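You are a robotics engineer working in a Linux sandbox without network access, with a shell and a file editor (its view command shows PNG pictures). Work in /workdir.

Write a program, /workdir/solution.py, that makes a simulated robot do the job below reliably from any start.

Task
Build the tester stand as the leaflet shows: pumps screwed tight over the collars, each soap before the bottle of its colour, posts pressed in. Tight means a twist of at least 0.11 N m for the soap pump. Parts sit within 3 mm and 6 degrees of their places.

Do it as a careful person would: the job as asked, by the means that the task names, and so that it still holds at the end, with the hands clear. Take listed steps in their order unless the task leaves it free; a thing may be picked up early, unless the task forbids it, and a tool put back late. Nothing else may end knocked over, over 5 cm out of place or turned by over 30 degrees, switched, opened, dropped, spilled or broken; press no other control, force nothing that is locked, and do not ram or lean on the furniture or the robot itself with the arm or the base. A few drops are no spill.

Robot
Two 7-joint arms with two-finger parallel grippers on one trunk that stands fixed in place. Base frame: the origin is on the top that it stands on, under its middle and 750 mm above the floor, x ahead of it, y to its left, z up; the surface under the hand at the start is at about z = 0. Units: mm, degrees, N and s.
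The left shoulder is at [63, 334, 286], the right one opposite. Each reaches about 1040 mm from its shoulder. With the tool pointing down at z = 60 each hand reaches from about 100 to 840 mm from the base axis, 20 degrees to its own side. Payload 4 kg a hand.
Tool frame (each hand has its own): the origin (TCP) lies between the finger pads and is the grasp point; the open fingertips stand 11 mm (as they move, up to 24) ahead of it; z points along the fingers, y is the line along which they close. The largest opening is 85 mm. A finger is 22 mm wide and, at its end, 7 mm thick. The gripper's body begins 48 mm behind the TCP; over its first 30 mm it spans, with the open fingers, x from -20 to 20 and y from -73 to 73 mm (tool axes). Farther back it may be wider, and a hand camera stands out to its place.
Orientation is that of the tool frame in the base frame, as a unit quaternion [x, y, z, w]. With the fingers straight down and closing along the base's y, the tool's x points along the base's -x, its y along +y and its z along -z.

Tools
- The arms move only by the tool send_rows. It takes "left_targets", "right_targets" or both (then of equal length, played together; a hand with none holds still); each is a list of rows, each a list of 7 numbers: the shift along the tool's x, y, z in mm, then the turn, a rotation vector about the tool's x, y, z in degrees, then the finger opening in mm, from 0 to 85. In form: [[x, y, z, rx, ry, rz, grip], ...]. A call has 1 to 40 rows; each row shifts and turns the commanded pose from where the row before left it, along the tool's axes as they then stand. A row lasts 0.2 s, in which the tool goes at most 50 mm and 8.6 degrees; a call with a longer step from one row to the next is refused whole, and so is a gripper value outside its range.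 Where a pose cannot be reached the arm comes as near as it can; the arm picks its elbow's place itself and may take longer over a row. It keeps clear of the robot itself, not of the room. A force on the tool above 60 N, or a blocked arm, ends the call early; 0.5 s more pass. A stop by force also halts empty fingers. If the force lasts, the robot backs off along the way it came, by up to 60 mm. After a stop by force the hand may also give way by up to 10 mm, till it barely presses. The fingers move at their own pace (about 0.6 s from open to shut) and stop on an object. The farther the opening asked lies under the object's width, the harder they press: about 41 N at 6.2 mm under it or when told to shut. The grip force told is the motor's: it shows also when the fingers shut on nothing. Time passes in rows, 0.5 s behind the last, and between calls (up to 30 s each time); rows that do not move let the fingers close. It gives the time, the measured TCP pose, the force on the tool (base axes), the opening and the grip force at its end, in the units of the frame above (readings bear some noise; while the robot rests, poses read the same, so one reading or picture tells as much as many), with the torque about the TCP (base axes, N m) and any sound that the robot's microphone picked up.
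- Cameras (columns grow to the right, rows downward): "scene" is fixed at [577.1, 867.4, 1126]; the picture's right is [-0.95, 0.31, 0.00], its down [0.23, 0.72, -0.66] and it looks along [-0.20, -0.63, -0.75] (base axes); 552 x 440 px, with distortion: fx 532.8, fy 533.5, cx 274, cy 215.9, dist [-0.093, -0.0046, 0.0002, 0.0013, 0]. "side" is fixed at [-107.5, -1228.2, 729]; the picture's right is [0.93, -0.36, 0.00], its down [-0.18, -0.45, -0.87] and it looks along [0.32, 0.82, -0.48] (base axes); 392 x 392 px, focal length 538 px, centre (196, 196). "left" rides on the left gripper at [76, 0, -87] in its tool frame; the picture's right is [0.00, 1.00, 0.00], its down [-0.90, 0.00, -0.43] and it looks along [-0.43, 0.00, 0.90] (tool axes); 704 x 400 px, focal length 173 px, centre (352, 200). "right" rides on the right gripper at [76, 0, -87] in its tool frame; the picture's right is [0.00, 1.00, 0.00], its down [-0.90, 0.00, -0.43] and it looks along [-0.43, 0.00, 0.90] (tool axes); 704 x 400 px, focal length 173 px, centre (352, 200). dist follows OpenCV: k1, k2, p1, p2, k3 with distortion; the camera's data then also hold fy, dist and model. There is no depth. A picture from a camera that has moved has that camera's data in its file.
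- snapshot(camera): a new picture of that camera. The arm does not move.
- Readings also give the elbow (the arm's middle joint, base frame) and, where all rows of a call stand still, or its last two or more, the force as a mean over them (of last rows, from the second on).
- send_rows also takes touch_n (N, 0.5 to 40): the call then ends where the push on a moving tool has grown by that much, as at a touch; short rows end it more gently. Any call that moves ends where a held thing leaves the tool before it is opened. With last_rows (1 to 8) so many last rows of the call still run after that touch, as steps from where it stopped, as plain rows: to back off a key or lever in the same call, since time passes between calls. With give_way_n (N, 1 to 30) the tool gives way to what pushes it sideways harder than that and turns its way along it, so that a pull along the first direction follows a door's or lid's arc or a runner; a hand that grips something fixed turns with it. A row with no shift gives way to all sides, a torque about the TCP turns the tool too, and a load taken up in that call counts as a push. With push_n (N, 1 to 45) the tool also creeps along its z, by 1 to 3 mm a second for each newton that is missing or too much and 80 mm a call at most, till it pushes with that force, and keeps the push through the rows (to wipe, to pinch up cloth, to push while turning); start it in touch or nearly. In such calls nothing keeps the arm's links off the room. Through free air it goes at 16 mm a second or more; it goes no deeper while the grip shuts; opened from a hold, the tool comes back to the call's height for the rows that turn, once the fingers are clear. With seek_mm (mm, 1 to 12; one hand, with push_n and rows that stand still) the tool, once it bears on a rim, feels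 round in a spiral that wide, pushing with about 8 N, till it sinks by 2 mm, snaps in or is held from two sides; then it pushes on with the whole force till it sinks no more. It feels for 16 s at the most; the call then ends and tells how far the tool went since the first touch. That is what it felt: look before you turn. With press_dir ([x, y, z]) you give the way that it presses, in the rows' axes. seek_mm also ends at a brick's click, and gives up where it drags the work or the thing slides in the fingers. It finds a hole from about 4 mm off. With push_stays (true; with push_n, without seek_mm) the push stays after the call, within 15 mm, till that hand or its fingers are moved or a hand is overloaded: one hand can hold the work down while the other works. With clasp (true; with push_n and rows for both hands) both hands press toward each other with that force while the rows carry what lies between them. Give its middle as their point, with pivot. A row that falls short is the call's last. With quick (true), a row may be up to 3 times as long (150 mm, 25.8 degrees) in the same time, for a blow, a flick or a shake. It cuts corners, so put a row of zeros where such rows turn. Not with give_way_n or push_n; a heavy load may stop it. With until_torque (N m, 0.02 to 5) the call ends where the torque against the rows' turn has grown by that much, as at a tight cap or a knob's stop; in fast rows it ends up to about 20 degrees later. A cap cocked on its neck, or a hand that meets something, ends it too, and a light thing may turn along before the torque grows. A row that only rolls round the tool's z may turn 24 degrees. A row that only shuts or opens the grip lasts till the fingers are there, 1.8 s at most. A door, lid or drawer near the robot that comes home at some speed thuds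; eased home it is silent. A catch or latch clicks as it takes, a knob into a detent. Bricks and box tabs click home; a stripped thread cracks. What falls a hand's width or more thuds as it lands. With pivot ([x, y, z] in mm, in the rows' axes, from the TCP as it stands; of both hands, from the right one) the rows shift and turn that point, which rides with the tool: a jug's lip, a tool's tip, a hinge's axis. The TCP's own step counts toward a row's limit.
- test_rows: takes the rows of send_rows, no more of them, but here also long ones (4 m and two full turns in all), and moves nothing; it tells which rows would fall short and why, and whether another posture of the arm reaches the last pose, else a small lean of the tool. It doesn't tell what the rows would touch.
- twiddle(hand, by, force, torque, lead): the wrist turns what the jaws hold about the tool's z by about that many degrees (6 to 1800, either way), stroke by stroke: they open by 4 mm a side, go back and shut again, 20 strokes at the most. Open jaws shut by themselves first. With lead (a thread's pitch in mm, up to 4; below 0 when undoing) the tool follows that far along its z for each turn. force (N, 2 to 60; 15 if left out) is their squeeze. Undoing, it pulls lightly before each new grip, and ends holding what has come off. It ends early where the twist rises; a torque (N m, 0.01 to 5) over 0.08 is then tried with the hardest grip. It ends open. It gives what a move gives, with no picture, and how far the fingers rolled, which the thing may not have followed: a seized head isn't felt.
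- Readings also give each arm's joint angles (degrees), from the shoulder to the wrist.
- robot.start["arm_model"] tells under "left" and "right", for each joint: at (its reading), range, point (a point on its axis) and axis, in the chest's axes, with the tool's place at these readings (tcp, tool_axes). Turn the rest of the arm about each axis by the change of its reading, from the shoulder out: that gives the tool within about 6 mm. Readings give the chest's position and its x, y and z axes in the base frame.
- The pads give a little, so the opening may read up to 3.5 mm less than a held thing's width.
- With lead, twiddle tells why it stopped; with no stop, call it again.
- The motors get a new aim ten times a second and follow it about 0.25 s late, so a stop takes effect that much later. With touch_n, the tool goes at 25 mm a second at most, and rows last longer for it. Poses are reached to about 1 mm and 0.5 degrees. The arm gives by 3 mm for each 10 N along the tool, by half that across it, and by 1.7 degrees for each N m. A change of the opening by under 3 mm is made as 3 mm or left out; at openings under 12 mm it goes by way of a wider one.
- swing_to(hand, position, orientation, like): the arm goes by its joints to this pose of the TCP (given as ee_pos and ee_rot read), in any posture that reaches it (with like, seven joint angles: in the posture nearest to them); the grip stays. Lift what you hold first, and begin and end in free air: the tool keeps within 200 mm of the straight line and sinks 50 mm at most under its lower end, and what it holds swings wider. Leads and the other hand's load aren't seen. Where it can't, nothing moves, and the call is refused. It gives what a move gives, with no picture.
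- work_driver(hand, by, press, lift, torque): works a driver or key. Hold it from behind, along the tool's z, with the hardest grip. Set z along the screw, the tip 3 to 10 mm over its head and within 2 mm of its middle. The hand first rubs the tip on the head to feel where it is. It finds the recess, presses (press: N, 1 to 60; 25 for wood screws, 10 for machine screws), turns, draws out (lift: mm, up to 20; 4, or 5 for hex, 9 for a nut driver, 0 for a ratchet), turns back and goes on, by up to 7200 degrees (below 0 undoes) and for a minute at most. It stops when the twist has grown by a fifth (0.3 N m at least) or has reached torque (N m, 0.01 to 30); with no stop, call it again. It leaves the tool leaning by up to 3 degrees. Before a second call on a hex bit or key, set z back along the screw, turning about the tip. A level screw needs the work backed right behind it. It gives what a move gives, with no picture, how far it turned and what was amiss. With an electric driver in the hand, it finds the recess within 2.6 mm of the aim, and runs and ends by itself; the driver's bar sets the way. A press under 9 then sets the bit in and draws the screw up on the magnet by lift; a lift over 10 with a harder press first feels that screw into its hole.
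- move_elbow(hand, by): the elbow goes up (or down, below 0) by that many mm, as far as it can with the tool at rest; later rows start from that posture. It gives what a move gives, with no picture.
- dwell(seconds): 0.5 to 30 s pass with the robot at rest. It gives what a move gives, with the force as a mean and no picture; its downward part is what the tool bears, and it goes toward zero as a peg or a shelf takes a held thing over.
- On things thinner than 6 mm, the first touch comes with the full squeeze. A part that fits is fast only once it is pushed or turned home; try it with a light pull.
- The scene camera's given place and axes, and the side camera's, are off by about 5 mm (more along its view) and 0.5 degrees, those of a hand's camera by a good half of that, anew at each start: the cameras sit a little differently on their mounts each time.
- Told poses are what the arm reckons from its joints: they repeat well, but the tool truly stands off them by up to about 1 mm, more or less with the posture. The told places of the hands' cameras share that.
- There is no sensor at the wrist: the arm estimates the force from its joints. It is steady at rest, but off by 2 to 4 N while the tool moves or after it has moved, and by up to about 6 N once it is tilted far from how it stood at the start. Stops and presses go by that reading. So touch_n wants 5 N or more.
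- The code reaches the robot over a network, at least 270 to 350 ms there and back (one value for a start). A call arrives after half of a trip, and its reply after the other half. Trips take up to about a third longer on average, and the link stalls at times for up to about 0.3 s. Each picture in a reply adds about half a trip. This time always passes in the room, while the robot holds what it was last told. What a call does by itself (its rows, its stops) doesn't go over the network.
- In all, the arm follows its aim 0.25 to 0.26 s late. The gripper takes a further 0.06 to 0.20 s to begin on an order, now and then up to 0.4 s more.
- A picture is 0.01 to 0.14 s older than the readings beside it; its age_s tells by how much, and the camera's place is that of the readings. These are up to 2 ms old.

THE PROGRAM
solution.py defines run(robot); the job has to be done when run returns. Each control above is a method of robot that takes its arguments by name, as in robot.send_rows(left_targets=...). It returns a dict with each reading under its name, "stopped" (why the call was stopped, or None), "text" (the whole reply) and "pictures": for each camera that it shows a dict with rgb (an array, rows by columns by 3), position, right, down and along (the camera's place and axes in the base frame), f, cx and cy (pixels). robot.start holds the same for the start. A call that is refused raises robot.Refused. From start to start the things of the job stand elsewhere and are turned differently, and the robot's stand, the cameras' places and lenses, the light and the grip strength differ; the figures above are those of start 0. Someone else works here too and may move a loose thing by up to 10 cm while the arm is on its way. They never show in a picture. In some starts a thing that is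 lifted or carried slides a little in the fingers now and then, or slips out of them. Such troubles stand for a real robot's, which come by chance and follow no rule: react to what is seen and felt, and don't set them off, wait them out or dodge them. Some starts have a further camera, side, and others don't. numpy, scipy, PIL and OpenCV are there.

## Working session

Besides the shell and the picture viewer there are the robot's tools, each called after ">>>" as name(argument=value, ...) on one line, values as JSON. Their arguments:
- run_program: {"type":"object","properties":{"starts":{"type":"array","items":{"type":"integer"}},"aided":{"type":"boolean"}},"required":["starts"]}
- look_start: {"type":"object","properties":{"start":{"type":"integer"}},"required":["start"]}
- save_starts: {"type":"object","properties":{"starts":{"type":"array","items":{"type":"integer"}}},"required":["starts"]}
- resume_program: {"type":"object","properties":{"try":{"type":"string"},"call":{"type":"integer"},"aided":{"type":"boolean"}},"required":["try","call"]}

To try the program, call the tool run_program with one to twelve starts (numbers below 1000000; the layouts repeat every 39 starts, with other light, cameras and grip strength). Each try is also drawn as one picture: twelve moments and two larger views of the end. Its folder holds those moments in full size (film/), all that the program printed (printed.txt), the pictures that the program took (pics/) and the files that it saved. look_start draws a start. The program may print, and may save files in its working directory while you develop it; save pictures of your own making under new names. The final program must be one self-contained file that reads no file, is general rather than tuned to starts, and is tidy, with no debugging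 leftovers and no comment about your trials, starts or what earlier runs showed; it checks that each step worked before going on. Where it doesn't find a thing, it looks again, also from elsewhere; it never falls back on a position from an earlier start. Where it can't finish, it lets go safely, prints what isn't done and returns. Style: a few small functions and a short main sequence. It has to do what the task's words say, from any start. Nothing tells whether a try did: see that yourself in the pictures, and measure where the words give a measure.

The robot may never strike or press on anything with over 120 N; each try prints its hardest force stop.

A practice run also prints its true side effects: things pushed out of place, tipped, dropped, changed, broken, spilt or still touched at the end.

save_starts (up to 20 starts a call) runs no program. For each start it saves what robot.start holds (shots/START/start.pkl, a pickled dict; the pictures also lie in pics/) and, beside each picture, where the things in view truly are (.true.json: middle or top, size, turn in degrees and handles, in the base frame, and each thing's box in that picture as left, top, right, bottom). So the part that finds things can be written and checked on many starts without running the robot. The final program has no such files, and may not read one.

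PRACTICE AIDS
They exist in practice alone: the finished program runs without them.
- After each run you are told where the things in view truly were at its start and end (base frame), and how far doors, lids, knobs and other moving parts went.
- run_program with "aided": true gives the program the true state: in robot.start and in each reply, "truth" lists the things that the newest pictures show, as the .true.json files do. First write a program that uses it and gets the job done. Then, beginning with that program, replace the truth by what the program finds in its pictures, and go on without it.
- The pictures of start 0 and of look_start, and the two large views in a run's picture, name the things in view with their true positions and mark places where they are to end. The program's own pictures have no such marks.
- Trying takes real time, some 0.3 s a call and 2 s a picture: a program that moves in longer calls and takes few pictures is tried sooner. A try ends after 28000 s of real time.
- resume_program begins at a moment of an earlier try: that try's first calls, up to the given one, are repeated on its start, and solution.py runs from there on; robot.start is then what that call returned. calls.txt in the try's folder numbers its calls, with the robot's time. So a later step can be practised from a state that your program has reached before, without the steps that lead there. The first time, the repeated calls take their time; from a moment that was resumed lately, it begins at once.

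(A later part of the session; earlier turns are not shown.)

```bash
cd /workdir; cat src/d_fit.py src/d_search.py src/e_arm.py
```

```text
# ---------------------------------------------------------------- fitting shapes to edges

def along_loop(view, T, loop):
    """Points every few pixels along a closed line, with its outward normals in the picture."""
    uv, depth = view.project(apply(T, loop))
    if depth.min() < 15:
        return np.zeros((0, 3)), np.zeros((0, 2))
    step = np.roll(uv, -1, 0) - uv
    length = norm(step, axis=1) + 1e-9
    turn = np.sign((uv[:, 0] * step[:, 1] - uv[:, 1] * step[:, 0]).sum())
    ends = np.cumsum(length)
    at = np.arange(0.7, ends[-1], np.clip(ends[-1] / 70, 2.0, 7.0))
    i = np.searchsorted(ends, at)
    rest = ((ends[i] - at) / length[i])[:, None]
    points = rest * loop[i] + (1 - rest) * np.roll(loop, -1, 0)[i]
    return points, turn * step[i, ::-1] * [1, -1] / length[i, None]


def outline(thing, view, cover):
    """The visible silhouette and rims: points in the thing's frame, normals, and which are rims."""
    shape = np.zeros(cover.shape, "u1")
    lines = []
    for solid in thing.solids:
        corners = apply(thing.T, solid.corners)
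        view.paint(shape, corners, 1)
        hull = cv2.convexHull(view.project(corners)[0].astype("f4"), returnPoints=False)[:, 0]
        lines.append((*along_loop(view, thing.T, solid.corners[hull]), False))
    eye = apply(inv(thing.T), view.T[:3, 3])
    lines += [(*along_loop(view, thing.T, rim), True) for rim in RIMS.get(thing.kind, []) if eye[2] > rim[0, 2] + 20]
    points = np.vstack([line[0] for line in lines] + [np.zeros((1, 3))])
    normals = np.vstack([line[1] for line in lines] + [np.zeros((1, 2))])
    rim = np.concatenate([np.full(len(line[0]), line[2]) for line in lines] + [[False]])
    world = apply(thing.T, points)
    uv = view.project(world)[0][None]
    keep = normals.any(1) & (rim | (read(shape, uv + 2 * normals)[0] == 0))
    keep &= read(cover, uv, cv2.INTER_NEAREST)[0] < world[:, 2] + 1
    return points[keep], normals[keep], rim[keep]


def find_edges(thing, view, cover, reach):
    """The outline's points and normals, and for each the pixel and strength of the edge next to it."""
    points, normals, rim = outline(thing, view, cover)
    if len(points) < 4:
        return points[:0], normals[:0], normals[:0], np.zeros(0)
    uv = view.project(apply(thing.T, points))[0]
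    s = np.arange(-reach - 3, reach + 3.1, 0.5)
    lines = uv[:, None] + s[:, None] * normals[:, None]
    side = (normals[:, ::-1] * [1, -1])[:, None]
    profile = sum(read(view.shade, lines + k * side) for k in (-0.8, 0, 0.8)) / 3
    slope = gaussian_filter1d(profile, 1.5, axis=1, order=1)
    own = read(view.likeness(thing.colour), lines)
    leaves = np.clip(np.roll(own, 4, 1) - np.roll(own, -4, 1), 0, 1)
    strength = norm(slope, axis=2)
    fitting = np.where(rim[:, None], slope.sum(2) > 0, leaves)
    peak = (strength >= np.roll(strength, 1, 1)) & (strength > np.roll(strength, -1, 1)) & (np.abs(s) <= reach)
    score = peak * np.sqrt(strength) * (0.05 + fitting) * np.exp(-0.5 * (s / reach) ** 2)
    row, best = np.arange(len(uv)), score.argmax(1).clip(1, len(s) - 2)
    a, b, c = (strength[row, best + k] for k in (-1, 0, 1))
    offset = s[best] + 0.25 * np.clip((c - a) / (2 * b - a - c + 1e-9), -1, 1)
    weight = np.minimum(b / 0.025, 1) * np.minimum(0.1 + 2 * fitting[row, best], 1) * (score[row, best] > 0)
    return points, normals, uv + offset[:, None] * normals, weight


def align(sights, place, sigma, reaches):
    """Finds the values x for place(x) at which the (thing, view, cover) sights show their edges best.

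    sigma tells how far each value may be off. Returns the share of the outline that was matched.
    """
    sigma = np.array(sigma, float)
    x = np.zeros(len(sigma))
    for reach in reaches:
        place(x * sigma)
        edges = [(t, v, *find_edges(t, v, cover, reach)) for t, v, cover in sights]
        weight = np.concatenate([e[5] for e in edges] + [[]])
        if len(weight) < 10:
            return 0.0

        def miss(y):
            place(y * sigma)
            return np.concatenate([((v.project(apply(t.T, points))[0] - found) * normals).sum(1)
                                   for t, v, points, normals, found, _ in edges])

        start = miss(x)
        J = np.array([(miss(x + 1e-3 * e) - start) / 1e-3 if wide else 0 * start
                      for e, wide in zip(np.eye(len(x)), sigma)]).T
        step, left = 0 * x, start
        for tolerance in np.geomspace(reach, max(reach / 5, 0.5), 6):
            w = weight / (1 + (left / tolerance) ** 2) ** 2
            step = -np.linalg.solve(J.T @ (J * w[:, None]) + np.eye(len(x)), J.T @ (w * start) + x)
            left = start + J @ step
        x = x + step
    place(x * sigma)
    return float(np.mean(weight * (np.abs(left) < 1.0)))


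def refine(thing, covers, sigma, reaches=(6, 4, 2, 2), frame=None):
    """Moves the thing onto its edges; sigma is for shifts and turns in the given frame."""
    frame = pose(thing.centre) if frame is None else frame
    local = inv(frame) @ thing.T

    def place(x):
        thing.T = frame @ twist(x) @ local

    return align([(thing, view, cover) for view, cover in covers.items()], place, sigma, reaches)


# ---------------------------------------------------------------- searching for things

RANDOM = np.random.default_rng(0)


def support(points, colour, covers):
    """For a 2-d array of points, the share of the views that show the colour there."""
    votes, total = 0.0, 0.03
    for view, cover in covers.items():
        uv, depth = view.project(points)
        weight = 9e4 / ((points - view.T[:3, 3]) ** 2).sum(-1)
        weight *= (depth > 20) & (read(cover, uv, cv2.INTER_NEAREST) < points[..., 2] + 1)
        votes, total = votes + weight * read(view.likeness(colour), uv), total + weight
    return votes / total


def contrast(thing, poses, covers):
    """For a stack of poses, how much more the thing's colour shows inside it than around it."""
    shares = support(apply(poses, np.vstack([thing.inner, thing.outer])), thing.colour, covers)
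    return shares[:, :len(thing.inner)].mean(1) - 0.8 * shares[:, len(thing.inner):].mean(1)


def peaks(thing, covers, area, height, count):
    """The places at this height in the area (a grid of 4 mm) where the thing's colour stands out most."""
    field = support(area + height * UP, thing.colour, covers).astype("f4")
    width = np.clip(np.ptp(thing.solids[0].corners, axis=0)[:2].mean() / 2, 12, 100) / 4
    blob = cv2.GaussianBlur(field, (0, 0), 0.6 * width) - 0.9 * cv2.GaussianBlur(field, (0, 0), 1.8 * width)
    top = (blob == cv2.dilate(blob, np.ones((9, 9)))) & (blob > max(0.03, 0.35 * blob.max()))
    return (area + height * UP)[top][np.argsort(-blob[top])[:count]]


def climb(thing, covers, rest, free):
    """Tries poses about a first guess, ever closer to the best ones.

    free tells how far they may differ in x, y, z, in the turn about the thing's own axis, in pitch and in yaw.
    """
    pivot = pose(apply(rest, thing.solids[0].centre), heading(rest[:3, 1]) - 90)
    x = RANDOM.uniform(-1, 1, (160, 6)) * free
    for share in np.geomspace(0.6, 0.05, 8):
        moves = twist(x * [0, 0, 0, 0, 0, 1]) @ twist(x * [1, 1, 1, 0, 1, 0])
        poses = pivot @ moves @ inv(pivot) @ rest @ twist(x[:, 3:4] * [0, 0, 0, 0, 0, 1])
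        score = contrast(thing, poses, covers)
        x = np.tile(x[np.argsort(-score)[:5]], (10, 1))
        x[5:] += RANDOM.normal(size=(45, 6)) * RANDOM.integers(2, size=(45, 6)) * np.minimum(free, 70) * share
    return poses[score.argmax()], score.max()


def nearest(covers, point, count=5):
    """Of the views that have the point in sight, the nearest ones."""
    def order(view):
        uv, depth = view.project(point[None, None])
        hidden = depth[0, 0] < 20 or read(covers[view], uv)[0, 0] > point[2] + 1
        return norm(view.T[:3, 3] - point) + 500 * hidden
    return {view: covers[view] for view in sorted(covers, key=order)[:count]}


RESTS = {  # how things may rest: the height of their origin, their pitch and roll, and how free height and pitch are
    "pump": [(14.4, 90, 0, 2, 8), (45, 60, 0, 25, 25), (86, 0, 0, 2, 8)],
    "post": [(4, 0, 0, 0, 0)], "sign": [(5, 0, 0, 0, 0)],
}
FALLEN = {  # how they may also rest after a fall
    "bottle": [(20, 90, 0, 4, 8)], "holder": [(20, 90, 0, 4, 8)], "soap": [(19.5, 90, 0, 2, 4)],
    "post": [(11, 90, 0, 4, 6), (8, 90, 90, 4, 6)], "collar": [(5, 0, 0, 5, 25)], "dish": [(6, 0, 0, 6, 25)],
}


def stands(T):
    """Whether a pose is upright on the table, or in a rack on it."""
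    return T[2, 2] > 0.9999 and T[2, 3] < 5.5


def guesses(thing, covers, area, count=8):
    """Rough poses for the thing in the area."""
    found, slack = [], min(4 + thing.radius ** 2 / 500, 45)
    rests = RESTS.get(thing.kind, [(0, 0, 0, 0, 0)]) + FALLEN.get(thing.kind, []) * (thing.last is not None)
    for height, pitch, roll, rise, lean in rests:
        rest = pose(height * UP, 0, pitch, roll)
        anchor = apply(rest, thing.solids[0].centre)
        for point in peaks(thing, covers, area, anchor[2], count):
            uneven = point[2] > anchor[2] + 1
            free = [slack, slack, rise + 8 * uneven, 180 * (thing.kind == "pump"), lean + 15 * uneven, 180]
            found.append(climb(thing, nearest(covers, point), shifted(rest, point - anchor), free))
    found.sort(key=lambda f: -f[1])
    return [T for T, score in found[:count] if score > 0.5 * found[0][1]]


def judge(thing, T, covers):
    """Fits the thing from a rough pose; gives the merit of the fit, from 0 to 1, and the pose."""
    thing = Thing(thing.kind, T, thing.colour)
    near, free = nearest(covers, thing.centre), not stands(T)
    match = refine(thing, near, [4, 4, 4 * free, 5 * free, 5 * free, 6], (8, 5, 3, 2, 2))
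    return match * max(contrast(thing, thing.T[None], near)[0], 0), thing.T


# ---------------------------------------------------------------- the arms

UPPER_ARM, FOREARM, HAND_LENGTH = 420.8, 314.3, 309.3
DOWN = np.diag([1.0, -1.0, -1.0, 1.0])
CAMERA = np.array([76.0, 0.0, -87.0])
LOWEST = np.array([-150, -120, -FAR, 18, -115, 5, -168])
HIGHEST = np.array([150, 120, FAR, 143, 115, 113, 168])


def tool(position, yaw, tilt=0.0):
    """The tool pointing down with its camera toward yaw; tilt leans its back end toward the camera's side."""
    return pose(position, yaw, tilt) @ DOWN


def line(A, B, step=45.0, turn=8.0):
    """Poses on the straight way from A to B, without A."""
    spin = Rotation.from_matrix(A[:3, :3].T @ B[:3, :3]).as_rotvec(degrees=True)
    shift = B[:3, 3] - A[:3, 3]
    n = int(max(norm(shift) / step, norm(spin) / turn)) + 1
    return [shifted(A @ twist(np.r_[0, 0, 0, spin * k / n]), shift * k / n) for k in range(1, n + 1)]


class Arm:
    """An arm with its tool's pose T; what it holds has the pose hold in the tool frame."""

    def __init__(self, robot, hand):
        self.robot, self.hand, self.side = robot, hand, 1 if hand == "left" else -1
        self.shoulder = np.array([*robot.start["arm_model"][hand]["point"][0][:2], robot.start["chest position"][2]])
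        self.column = Thing("column", pose(self.shoulder * [1, 1, 0]))
        self.opening, self.held, self.hold, self.rest, self.mishaps = 85.0, None, None, None, []
        self.lens, self.white = np.eye(4), table_colour(robot.start["pictures"][hand]["rgb"])
        self.heard = ""
        self.note(robot.start)

    def note(self, reading):
        self.reading = reading
        self.heard += str(reading.get("heard", ""))
        self.T = pose(self.told("ee_pos"))
        self.T[:3, :3] = Rotation.from_quat(self.told("ee_rot")).as_matrix()
        if self.held:
            self.held.T = self.T @ self.hold

    def told(self, name):
        return np.array(self.reading[f"{self.hand}_{name}"])

    def call(self, control, **arguments):
        try:
            self.note(getattr(self.robot, control)(**arguments))
        except self.robot.Refused as refusal:
            raise Trouble(f"the {self.hand} arm refused a move: {refusal}") from None
        return self.reading["stopped"]

    def look(self):
        picture = self.robot.snapshot(camera=self.hand)["pictures"][self.hand]
        view = View(picture, table_colour(picture["rgb"], self.white))
        view.arm, view.tool, view.T = self, self.T, view.told @ self.lens
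        view.mask_hand(round(float(self.told("width"))))
        return view

    def posture(self, T):
        """For poses of the tool, with the elbow up: the joint angles, the elbow and the wrist."""
        wrist = T[..., :3, 3] - HAND_LENGTH * T[..., :3, 2]
        d = wrist - self.shoulder
        span, turn = norm(d, axis=-1), np.arctan2(d[..., 1], d[..., 0])
        bend = np.arccos(np.clip((span ** 2 - UPPER_ARM ** 2 - FOREARM ** 2) / (2 * UPPER_ARM * FOREARM), -1, 1))
        lean = np.arccos(d[..., 2] / span) - np.arctan2(FOREARM * np.sin(bend), UPPER_ARM + FOREARM * np.cos(bend))
        elbow = self.shoulder + UPPER_ARM * np.stack(
            [np.sin(lean) * np.cos(turn), np.sin(lean) * np.sin(turn), np.cos(lean)], -1)
        forearm = Rotation.from_euler("ZY", np.stack([turn, lean + bend], -1)).as_matrix()
        R = np.swapaxes(forearm, -1, -2) @ T[..., :3, :3]
        swivel, nod = np.arctan2(R[..., 1, 2], R[..., 0, 2]), np.arccos(np.clip(R[..., 2, 2], -1, 1))
        spin = np.arctan2(R[..., 0, 1] - R[..., 1, 0], -R[..., 0, 0] - R[..., 1, 1])
        joints = [-self.side * turn, lean, 0 * turn, bend, self.side * swivel, nod, self.side * (spin - swivel)]
        return np.degrees(np.stack(joints, -1)), elbow, wrist

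    def ease(self, T):
        """How many degrees the joints stay off their limits; below 0 the pose is out of reach."""
        q = self.posture(T)[0]
        return np.minimum(HIGHEST - q, q - LOWEST).min(-1)

    def headroom(self, T, rise):
        """As much of this rise from the pose as the tool can make."""
        return next((z for z in np.arange(rise, 0, -5) if self.ease(shifted(T, z * UP)) > -2), 0)

    def follow(self, path, **options):
        """Sends the tool along the poses; tells why it was stopped, if it was."""
        poses = [self.T] + [T for A, B in zip([self.T, *path], path) for T in line(A, B, 49, 8.4)]
        steps = inv(poses[:-1]) @ poses[1:]
        turns = Rotation.from_matrix(steps[:, :3, :3]).as_rotvec(degrees=True)
        rows = np.c_[steps[:, :3, 3], turns, np.full(len(steps), self.opening)].tolist()
        for first in range(0, len(rows), 40):
            stopped = self.call("send_rows", **{self.hand + "_targets": rows[first:first + 40]}, **options)
            if self.held and self.told("width") < self.width - 2.5:
                lost, self.held = self.held, None
                lost.last, lost.T = lost.centre, None
                raise Trouble(f"the {lost} slipped out of the fingers")
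            if stopped:
                return stopped
        return None

    def move(self, T, step=45.0, **options):
        return self.follow(line(self.T, T, step), **options)

    def off(self, T):
        return norm(self.T[:3, 3] - T[:3, 3])

    def grip(self, opening):
        self.opening, self.held = min(opening, 85.0), None
        self.follow([self.T])
        self.width = float(self.told("width"))

    def swing(self, T):
        self.call("swing_to", hand=self.hand, position=T[:3, 3].tolist(), like=self.posture(T)[0].tolist(),
                  orientation=Rotation.from_matrix(T[:3, :3]).as_quat().tolist())

    def raise_elbow(self):
        sag = self.posture(self.T)[1][2] - self.told("elbow")[2]
        if sag > 35:
            self.call("move_elbow", hand=self.hand, by=float(sag))

    def polar(self, T):
        """The wrist's bearing and distance from the shoulder, the tool's height, its lean and its spin."""
        d = T[:3, 3] - HAND_LENGTH * T[:3, 2] - self.shoulder
        R = pose(yaw=-heading(d)) @ T @ DOWN
        lean = Rotation.from_matrix((R @ pose(yaw=-spin_of(R)))[:3, :3]).as_rotvec(degrees=True)
        return np.array([heading(d), norm(d[:2]), T[2, 3], lean[0], lean[1], spin_of(R)])

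    def from_polar(self, values):
        """The pose, or the stack of poses, for such values."""
        bearing, distance, height, lean_x, lean_y, spin = np.array(values, float).T[..., None]
        turn = np.array([0, 0, 0, 0, 0, 1])
        T = twist(bearing * turn) @ twist(np.concatenate([distance, 0 * spin, height, lean_x, lean_y, 0 * spin], -1))
        T = T @ twist(spin * turn) @ DOWN
        return shifted(T, (self.shoulder + HAND_LENGTH * T[..., :3, 2]) * [1, 1, 0])

    def arc(self, a, b):
        """Poses from the polar values a to b, some 10 mm apart."""
        d = b - a
        length = norm([np.radians(d[0]) * max(a[1], b[1]), d[1], d[2]]) + np.radians(norm(d[3:5])) * HAND_LENGTH
        n = max(length / 10.5, (abs(d[0] + d[5]) + norm(d[3:5])) / 2, abs(d[0]) / 2)
        return self.from_polar(np.linspace(a, b, int(n) + 2))
```

```bash
cd /workdir; cat src/f_plan.py src/g_world.py
```

```text
# ---------------------------------------------------------------- keeping clear

class Relief:
    """On a grid over the table, the tops of the things that stand there and the undersides of those that overhang."""
    CELL, CORNER, SIZE = 1.5, np.array([-450, -1150]), np.array([950, 1500])

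    def __init__(self, things):
        self.tall = [thing for thing in things if thing.centre[2] > 120 and thing.radius > 150]
        self.maps = {0: np.full((*self.SIZE, 2), [0, -FAR], "f4")}
        for thing in things:
            for solid in thing.solids:
                self.add(thing.T, solid)

    def cells(self, points):
        return np.clip(((points[..., :2] - self.CORNER) / self.CELL + 0.5).astype(int), 0, self.SIZE - 1)

    def add(self, T, solid):
        cells = self.cells(apply(T, solid.corners))
        window = tuple(slice(low, high + 1) for low, high in zip(cells.min(0), cells.max(0)))
        places = np.dstack(np.mgrid[window]) * self.CELL + self.CORNER - T[:2, 3]
        normals = solid.planes[:, :3] @ T[:3, :3].T + 1e-7
        z = T[2, 3] - (places @ normals[:, :2].T + solid.planes[:, 3]) / normals[:, 2]
        top, bottom = z[..., normals[:, 2] > 0].min(-1), z[..., normals[:, 2] < 0].max(-1)
        layers = np.where(np.dstack([bottom < 220, bottom >= 220]), np.dstack([top, -bottom]), -FAR)
        self.maps[0][window] = np.maximum(self.maps[0][window], np.where((top > bottom)[..., None], layers, -FAR))

    def gaps(self, points, margins, headroom=0):
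        """For each margin, how far each set of points stays above all that is within this margin beside them."""
        cells, z, gaps = self.cells(points) @ [self.SIZE[1], 1], points[..., 2], []
        for margin in margins:
            if margin not in self.maps:
                disc = cv2.getStructuringElement(cv2.MORPH_ELLIPSE, (2 * round(margin / self.CELL) + 1,) * 2)
                self.maps[margin] = cv2.dilate(self.maps[0], disc)
            layers = self.maps[margin].reshape(-1, 2).take(cells, axis=0)
            gaps.append(np.where(z + headroom > -layers[..., 1], -FAR, z - layers[..., 0]).min(-1))
        return np.array(gaps)

    def elbow_room(self, arm, poses):
        """For a stack of tool poses, how far the arm's links stay from the tall things."""
        _, elbow, wrist = arm.posture(poses)
        links = np.vstack([np.linspace(elbow, wrist, 6), np.linspace(arm.shoulder, elbow, 4)[1:3]])
        return np.min([thing.distance(links).min(0) for thing in self.tall if thing is not arm.column], axis=0) - 50


def strain(arm, relief, poses, skin):
    """How awkward each tool pose is; infinite where it is out of reach or the hand would meet something."""
    flat = poses.reshape(-1, 4, 4)
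    ease = np.minimum(arm.ease(flat), arm.ease(shifted(flat, 70 * UP)))
    lean = 180 - lean_of(flat)
    cost = 2 * ramp(ease, 25, 0) ** 2 + (lean / 45) ** 2 + (arm.posture(flat)[0][:, 6] / 300) ** 2
    cost[(ease < 0) | (lean > 92)] = np.inf
    for T in arm.mishaps:
        cost += 1.5 * (norm((flat - T)[:, :2, 3], axis=1) < 40) * (norm((flat - T)[:, :3, :3], axis=(1, 2)) < 0.6)
    within = np.flatnonzero(cost < np.inf)
    for part in np.array_split(within, len(within) // 300 + 1) if len(within) else []:
        near = relief.gaps(apply(flat[part], skin), (1.5, 4.5, 9), 130) < 0.5
        room = relief.elbow_room(arm, flat[part])
        cost[part] += np.where(near[0] | (room < 0), np.inf, 1.5 * near[1] + 0.5 * near[2] + ramp(room, 40, 0))
    return cost.reshape(poses.shape[:-2])


def route(arm, relief, start, goal, skin, floor):
    """Poses from above the start to above the goal, as low as is safe; None where there is no way."""
    a, b = arm.polar(start), arm.polar(goal)
    ends = apply(np.array([start, goal]), skin).swapaxes(0, 1)
    skin = skin[relief.gaps(ends, [1.5])[0] > -280]  # what begins or ends at a tall thing cannot pass over it
    for radius in (None, 420, 230):
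        stops = [a] + [np.array([p[0], radius, p[2], 0, 0, p[5]]) for p in (a, b) if radius] + [b]
        path = np.vstack([arm.arc(p, q) for p, q in zip(stops, stops[1:])])
        steps = np.abs(np.subtract.outer(*[np.arange(len(path))] * 2))
        for gap in relief.gaps(apply(path, skin), (15, 4.5, 1.5)):
            need = np.maximum(path[:, 2, 3] + np.maximum(25 - gap, 0), floor)
            raised = path.copy()
            raised[:, 2, 3] = (need - 5 * np.maximum(steps - 4, 0)).max(1)
            cramped = (arm.ease(raised) < -4) | (relief.elbow_room(arm, raised) < -5)
            cramped[1:] |= np.abs(np.diff(arm.posture(raised)[0], axis=0)).max(1) > 20
            cramped |= relief.gaps(apply(raised, skin), [1.5])[0] < 0
            if not cramped[min(np.argmin(cramped), 8):].any():  # a cramped start may be left
                return [raised[0], *raised[:-1:4], raised[-1]]
    return None


# ---------------------------------------------------------------- choosing grasps

# The height of the pinch, how far the tips reach past it, the width there, its price, the turn round the thing's
# axis, and the turn round the tool's own.
Grip = namedtuple("Grip", "height depth width price yaw spin", defaults=(0, 0, 0))
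GRIPS = {
    "bottle": [Grip(56, 8, 40), Grip(84, 8, 21.6, 2.5)],
    "collar": [Grip(5, 3.5, 38), Grip(7, 3.5, 38, 0.7), Grip(8.5, 3.5, 38, 2)],
    "pump": [Grip(11, 6.5, 28.7), Grip(11, 3.5, 28.7, 1.5), Grip(-13, 5, 11.2, 2), Grip(-35, 4, 4.6, 3),
             Grip(8, -7.5, 17, 3, spin=90), Grip(8, -7.5, 17, 3, spin=-90)],
    "dish": [Grip(10, 5, 55), Grip(14, 4.5, 55, 0.1), Grip(16.5, 4.5, 55, 1)],
    "soap": [Grip(10, 5.5, 39), Grip(18.5, 4.5, 39, 0.1), Grip(20.5, 4.5, 39, 1.5)],
    "holder": [Grip(45, 9, 40)],
    "post": [Grip(125, 10, 16), Grip(120, 2, 16, 3), Grip(120, -1.5, 22, 3, yaw=90)],
    "sign": [Grip(52, 10, 3)],
}
PERIODS = {"bottle": 90, "post": 180, "sign": 180}  # after how many degrees a thing looks the same; the rest is round
TILTS = np.array([-90, -70, -55, -45, -37, -30, -20, -10, -5, 0, 5, 10, 20, 30, 37, 45, 55, 70, 90])
ROLLS = (0, -12, 12, -24, 24, -36, 36, -48, 48, -60, 60)
Plan = namedtuple("Plan", "cost arm pick put goal width")
NO_PLAN = Plan(np.inf, *[None] * 5)


def grasps(kind, grip):
    """The tool's poses on a thing, one for each tilt; flat things are held with the pads' lower corner."""
    slides = np.clip(TILTS / 5, -5, 5) * (kind in ("collar", "dish", "soap"))
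    return np.array([tool(grip.height * UP, grip.yaw, tilt)
                     @ pose([-slide, 0, grip.depth - fingertip(grip.width)], grip.spin)
                     for tilt, slide in zip(TILTS, slides)])


def turned(kind, T, rolls=(0,)):
    """The poses that are as good as T; of a lying thing, those with its y axis level or, if it is round, so rolled."""
    period = PERIODS.get(kind, 15)
    if lean_of(T) < 25:
        turns = np.arange(0, 360, period)
    elif kind in PERIODS:
        turns = period * round(heading(T[2]) / period) + np.array([0, 180])
    else:
        turns = heading(T[2]) + np.add.outer([0, 180], rolls).ravel()
    return T @ twist(turns[:, None] * [0, 0, 0, 0, 0, 1])


def openings(kind, width):
    """How far the fingers open to take a thing and to let it go."""
    return width + 10, 54 if kind == "pump" and width > 20 else width + 7


def holds(arm, relief, thing, poses, letting_go, wanted=True):
    """For each of the thing's poses and each grasp that is wanted: the cost of the tool's best turn, and its pose."""
    grips, actual = GRIPS[thing.kind], poses[0] is thing.T
    turns = np.array([turned(thing.kind, T, ROLLS if actual else (0,)) for T in poses])
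    costs = np.full((len(poses), len(grips), len(TILTS)), np.inf)
    tools = np.zeros(costs.shape + (4, 4))
    own = Relief([thing]) if actual else None
    wanted = np.broadcast_to(wanted, (1, costs[0].size)).reshape(costs[0].shape)
    for i, grip in enumerate(grips):
        tilts = wanted[i] & (TILTS == 90 if grip.spin else True)
        if not tilts.any():
            continue
        skin = hand_skin(openings(thing.kind, grip.width)[letting_go], grip.width)
        options = turns[:, None] @ grasps(thing.kind, grip)[tilts, None]
        cost = strain(arm, relief, options, skin) + grip.price / 2
        if actual:
            within = cost < np.inf
            cost[within] += np.where(own.gaps(apply(options[within], skin), [0])[0] < 0, np.inf, 0)
            cost += 0.1 * norm(options[..., :3, :3] - arm.T[:3, :3], axis=(-2, -1)) + 2 * np.abs(options[..., 2, 1])
        if letting_go and thing.kind == "pump" and lean_of(poses[0]) < 25:  # the camera is to see tube and bottle
            cost += (1.5 * (TILTS < 0) + (TILTS > 60))[tilts, None]
        costs[:, i, tilts] = cost.min(-1)
        tools[:, i, tilts] = np.take_along_axis(options, cost.argmin(-1)[..., None, None, None], 2)[:, :, 0]
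    return costs.reshape(len(poses), -1), tools.reshape(len(poses), -1, 4, 4)


def best_plan(world, thing, goals, onward=0.0, ignored=()):
    """The easiest way to carry the thing to one of the goals; onward is what each of them costs later."""
    best = NO_PLAN
    for arm in sorted(world.arms, key=lambda arm: arm is not world.active):
        relief = world.relief(arm, [thing, *ignored])
        pick_cost, picks = holds(arm, relief, thing, [thing.T], False)
        wanted = pick_cost < min(best.cost, pick_cost.min() + 2 if len(goals) > 1 else np.inf)
        put_cost, puts = holds(arm, relief, thing, goals, True, wanted)
        cost = pick_cost + put_cost + np.reshape(onward, (-1, 1)) + 0.4 * (arm is not world.active)
        for goal, grasp in zip(*np.unravel_index(np.argsort(cost, None)[:5], cost.shape)):
            pick, put, width = picks[0, grasp], puts[goal, grasp], GRIPS[thing.kind][grasp // len(TILTS)].width
            legs = (arm.T, pick), (pick, put)
            if cost[goal, grasp] < best.cost and all(route(arm, relief, *leg, hand_skin(85, 85), 0) for leg in legs):
                best = Plan(cost[goal, grasp], arm, pick, put, goals[goal], width)
    return best


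def free_poses(world, thing):
    """Poses in which the thing can be left on free spots of the table."""
    if thing.kind == "sign":
        return likely_poses(world, thing, {})
    spots = apply(world.table, np.mgrid[-700:-200:35.0, 90:1120:35.0, 0:1.0].reshape(3, -1).T)
    room = np.min([other.distance(spots + 8 * UP) for other in world.known([thing]) if other.kind != "holder"]
                  + [norm(spots - other.centre, axis=1) - 50 for other in world.known([thing]) if other.kind == "holder"],
                  axis=0) - (thing.radius if thing.kind == "pump" else 28)
    liking = np.minimum(room, 70) - norm(spots - world.base.centre, axis=1) / 20
    chosen = []
    for i in np.argsort(-liking):
        if room[i] > 15 and len(chosen) < 10 and all(norm(spots[i] - spot) > 100 for spot in chosen):
            chosen.append(spots[i])
    if thing.kind == "pump":
        return [pose(spot + 14.4 * UP, yaw, 90) @ pose(15 * UP) for spot in chosen for yaw in range(0, 360, 45)]
    return [pose(spot, yaw) for spot in chosen for yaw in range(0, PERIODS.get(thing.kind, 1), 30)]


def relay_plan(world, thing, goal, ignored=()):
    """The easiest way to set the thing down where it can be taken better."""
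    poses, onward = free_poses(world, thing), []
    if not poses or thing.kind == "sign":
        return NO_PLAN
    for arm in world.arms:
        relief = world.relief(arm, [thing])
        put_cost = holds(arm, relief, thing, [goal], True)[0]
        wanted = put_cost < put_cost.min() + 1.2
        onward.append((holds(arm, relief, thing, poses, False, wanted)[0] + put_cost).min(1))
    return best_plan(world, thing, poses, np.minimum(np.min(onward, axis=0), 15) + 2, ignored)


# ---------------------------------------------------------------- knowing the table

SCENTS = ("yellow", "pink", "teal")
LEAST_MERIT = {"base": 0.4, "leaflet": 0.2, "rack": 0.2, "post": 0.07, "foot": 0.1, "sign": 0.08, "carton": 0.15,
               "bottle": 0.12, "dish": 0.3, "holder": 0.3, "soap": 0.3, "collar": 0.25, "pump": 0.22, "flag": 0.1}
STOCK = ([("base", None), ("leaflet", None), ("leaflet", None), ("rack", None), ("post", None), ("post", None),
          ("foot", None), ("sign", None)] + [("carton", colour) for colour in ("purple", "green", "orange")] * 2
         + [("bottle", colour) for colour in SCENTS] + [("dish", None)] * 3 + [("holder", None)]
         + [("soap", colour) for colour in SCENTS] + [("collar", None)] * 3 + [("pump", None)] * 3 + [("flag", None)])


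class World:
    def __init__(self, robot):
        self.arms, self.active = [Arm(robot, hand) for hand in HANDS], None
        self.table = find_table([View(p, table_colour(p["rgb"])) for p in robot.start["pictures"].values()])
        self.wall = Thing("wall", self.table)
        self.things = [Thing(kind, None, colour) for kind, colour in STOCK]
        self.things += [self.wall, Thing("mast", np.eye(4))] + [arm.column for arm in self.arms]
        self.base = self.things[0]

    def known(self, but=()):
        return [thing for thing in self.things if thing.T is not None and thing not in but]

    def loose(self):
        return [thing for thing in self.things if thing.kind in GRIPS and not thing.placed]

    def relief(self, arm, but=()):
        """What is in the way of this arm while the other one rests."""
        resting = [Thing("arm", pose(other.column.T[:3, 3], other.polar(other.rest)[0]))
                   for other in self.arms if other is not arm and other.rest is not None]
        return Relief(self.known(but) + resting)

    def covers(self, views, *but):
        return {view: view.cover(self.known(but)) for view in views}

    def area(self, centre=None, half=0):
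        """A grid over the part of the table that belongs to the job, or over a square of it."""
        low, high = np.array([-760, 10]), np.array([-10, 1250])
        if centre is not None:
            middle = np.clip(apply(inv(self.table), centre)[:2], low, high)
            low, high = np.maximum(low, middle - half), np.minimum(high, middle + half)
        return apply(self.table, np.mgrid[low[0]:high[0]:4.0, low[1]:high[1]:4.0, 0:1.0][..., 0].transpose(1, 2, 0))


def likely_poses(world, thing, covers):
    """Where a thing is to be expected by its kind."""
    holders = {other.kind: other.T for other in world.known()}
    if thing.kind == "post" and "rack" in holders:
        return [holders["rack"] @ pose([x, 0, 4]) for x in (-104, -58, 58, 104)]
    if thing.kind == "sign" and "foot" in holders:
        return [holders["foot"] @ pose([0, 0, 5])]
    if thing.kind == "leaflet":
        rests = [world.table @ pose([-100, y, 0]) for y in range(300, 1600, 200)]
        return [climb(thing, nearest(covers, T[:3, 3]), T, [30, 120, 0, 0, 0, 4])[0] for T in rests]
    return []


def find(world, thing, views, area):
    """Finds the thing in the views, where it was or else in the area; tells whether it did."""
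    covers, least = world.covers(views, thing), LEAST_MERIT[thing.kind]
    if thing.T is None:
        fits = [judge(thing, T, covers) for T in likely_poses(world, thing, covers)]
        enough = least
    else:
        fits, thing.last = [judge(thing, thing.T, covers)], thing.centre
        enough = min(1.8 * least, 0.45)
    if max([merit for merit, _ in fits], default=0) <= enough and thing.kind != "leaflet":
        if thing.last is not None:  # it may lie on the base
            area = area - Relief([world.base]).gaps(area[:, :, None], [0])[0][..., None] * UP
        rough = guesses(thing, covers, area)
        fits += [judge(thing, T, covers) for T in rough + [T @ pose(yaw=180) for T in rough if thing is world.base]]
    merit, T = max(fits, key=lambda fit: fit[0], default=(0, None))
    note("find", thing, merit, T, "moved", norm(T[:3, 3] - thing.T[:3, 3]) if T is not None and thing.T is not None else None, len(fits))
    thing.T = T if merit > least else None
    return merit > least


def calibrate(world, views):
    """Finds how each hand's camera truly sits, from the finger pads and, once it is known, the base."""
    base = world.base.T
    sights = [(Thing("pads", view.tool), view, view.rim - FAR * (view.rim == 0)) for view in views]
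    if base is not None:
        sights += [(world.base, view, cover) for view, cover in world.covers(views, world.base).items()
                   if norm(view.T[:3, 3] - base[:3, 3]) < 620]

    def place(x):
        for arm, offset in zip(world.arms, x[:12].reshape(2, 6)):
            arm.lens = twist(offset)
        for view in views:
            view.T = view.told @ view.arm.lens
        if base is not None:
            world.base.T = base @ pose([x[12], x[13], 0], x[14])

    align(sights, place, [4, 4, 6, *[0.01 if base is None else 0.35] * 3] * 2 + [5, 5, 2], (14, 10, 6, 4, 3, 2, 2))
    for view in views:
        view.mask_hand(85)


def travel(world, arm, goal, floor=150):
    """Takes the hand up and over to above the goal; the other arm is first sent to rest."""
    if world.active not in (None, arm):
        travel(world, world.active, world.active.rest)
    world.active = arm
    arm.raise_elbow()
    opening = round(max(float(arm.told("width")), arm.opening))
    skin = hand_skin(opening, opening)
    if arm.held:
        skin = np.vstack([skin, apply(arm.hold, arm.held.skin)])
    floor = min(floor, *[T[2, 3] + arm.headroom(T, floor - T[2, 3]) if T[2, 3] < floor else floor for T in (arm.T, goal)])
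    path = route(arm, world.relief(arm, [arm.held]), arm.T, goal, skin, floor)
    if path is None:
        arm.mishaps.append(goal)
        raise Trouble(f"there is no way for the {arm.hand} arm")
    stopped = arm.follow(line(arm.T, path[0], 20 if arm.held else 45) + path)
    if stopped or arm.off(path[-1]) > 12:
        raise Trouble(f"the {arm.hand} arm did not get to its goal: {stopped}")


def vantage(world, point, height):
    """The arm and the tool pose that bring a camera most easily to this height above the point."""
    spots = point * [1, 1, 0] + np.vstack([[height * UP]] + [circle(radius, height, n=8) for radius in (70, 150, 260)])
    best = []
    for arm in world.arms:
        poses = np.array([[tool(spot, heading(spot - arm.shoulder) + spin) @ pose(-CAMERA) for spin in (0, -70, 70)]
                          for spot in spots])
        cost = strain(arm, world.relief(arm), poses, hand_skin(85, 85) * [1.2, 1.2, 1])
        cost += norm((spots - point)[:, :2], axis=1)[:, None] / 100 + abs(norm((point - arm.shoulder)[:2]) - 480) / 500
        best.append((cost.min() + 0.3 * (arm is not world.active), arm, poses.reshape(-1, 4, 4)[cost.argmin()]))
    return min(best, key=lambda option: option[0])[1:]


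def look_around(world, points, height):
    """Pictures from above those of the points that a hand gets to."""
    stops, views = [vantage(world, point, height) for point in points], []
    stops.sort(key=lambda stop: (stop[0] is not world.active, stop[0].side * stop[0].polar(stop[1])[0] * -1))
    for arm, T in stops:
        try:
            arm.opening = arm.opening if arm.held else 85.0
            travel(world, arm, T, height - 87)
            views.append(arm.look())
        except Trouble as trouble:
            note(trouble)
    return views


def wake(world):
    """Brings each arm into its elbow-up posture and chooses where it rests."""
    for arm in world.arms:
        bearing, distance = arm.polar(arm.T)[:2]
        home = arm.from_polar([bearing, min(distance, 380), 340, 0, 0, 0])
        above = shifted(arm.T, UP * max(340 - arm.T[2, 3], 0))
        arm.follow(line(arm.T, above) + line(above, shifted(above, home[:3, 3] - above[:3, 3])))
        arm.swing(home)
        aside = heading(world.table[:, 0]) + arm.side * np.r_[75, 90, 105, 60:-120:-15]
        rests = arm.from_polar([[bearing, 400, 340, 0, 0, 0] for bearing in aside])
        relief, skin = world.relief(arm), hand_skin(85, 85) * [1.3, 1.3, 1]
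        arm.rest = next((T for T in rests if route(arm, relief, arm.T, T, skin, 340)), home)
        travel(world, arm, arm.rest)


def survey(world, distances=(180, 480), first=130, height=425):
    """Looks the table over in rows at these distances from the wall and searches for all that isn't known."""
    points = [apply(world.table, np.array([-x, y, 0.0])) for y in range(first, 1200, 240) for x in distances]
    views = look_around(world, points, height)
    if world.base.T is None:
        calibrate(world, views)
        world.table = world.wall.T = find_table(views)
        if find(world, world.base, views, world.area()):
            calibrate(world, views)
    for thing in world.things + world.loose():
        if thing.T is None:
            find(world, thing, views, world.area())


def review(world, point):
    """Looks from several sides at the surroundings of a point and finds the loose things there anew."""
    views = look_around(world, point + np.vstack([circle(120, 0, n=4), [0, 0, 0]]), 320)
    near = [thing for thing in world.loose() if thing.T is None or norm((thing.centre - point)[:2]) < 160]
    for thing in sorted(near, key=lambda thing: thing.T is None) + near:
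        find(world, thing, views, world.area(point, 260))


def search(world, things):
    """Searches till the things are known: first where they were last, then all over the table."""
    for thing in things:
        if thing.T is None and thing.last is not None:
            review(world, thing.last)
    for rows in [((180, 480), 130, 425), ((80, 330, 580), 60, 370), ((220, 420, 640), 180, 330)]:
        if any(thing.T is None for thing in things):
            survey(world, *rows)


def carry_along(world, before):
    """Moves all that is placed on the base as the base has moved."""
    for thing in world.things:
        if thing.placed:
            thing.T = world.base.T @ inv(before) @ thing.T


def track(world, views, carriers):
    """Follows the base, and the parts that carry the next one; tells whether they are about where they were."""
    base, group = world.base, [world.base, *carriers]
    before = [thing.T for thing in group]
    sights = [(thing, view, cover) for thing in group for view, cover in world.covers(views, thing).items()]

    def place(x):
        for thing, T in zip(group, before):
            thing.T = before[0] @ pose([x[0], x[1], 0], x[2]) @ inv(before[0]) @ T

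    match = align(sights, place, [4, 4, 1], (8, 5, 3, 2, 2))
    found = base.T if match > 0.5 else before[0]
    note("track", match, (inv(before[0]) @ base.T)[:2, 3], spin_of(inv(before[0]) @ base.T))
    place(np.zeros(3))
    base.T = found
    carry_along(world, before[0])
    for host in carriers[:1]:
        T = host.T
        m = refine(host, world.covers(views, host), [0.3, 0.3, 0, 0, 0, 0], (3, 2, 2))
        note("host", m, (host.T - T)[:2, 3])
    return match > 0.5


def find_base(world):
    """Finds the base anew after it has been moved."""
    base, before = world.base, world.base.T
    views = look_around(world, base.centre + circle(110, 0, n=3), 400)
    covers = {view: view.cover([thing for thing in world.known([base]) if not thing.placed]) for view in views}
    rough = [before] + [T @ pose(yaw=turn) for T in guesses(base, covers, world.area(base.centre, 260)) for turn in (0, 180)]
    merit, T = max((judge(base, T, covers) for T in rough), key=lambda fit: fit[0])
    note("find base", merit, T, before)
    if merit > 0.15:
        base.T = T
        carry_along(world, before)
```

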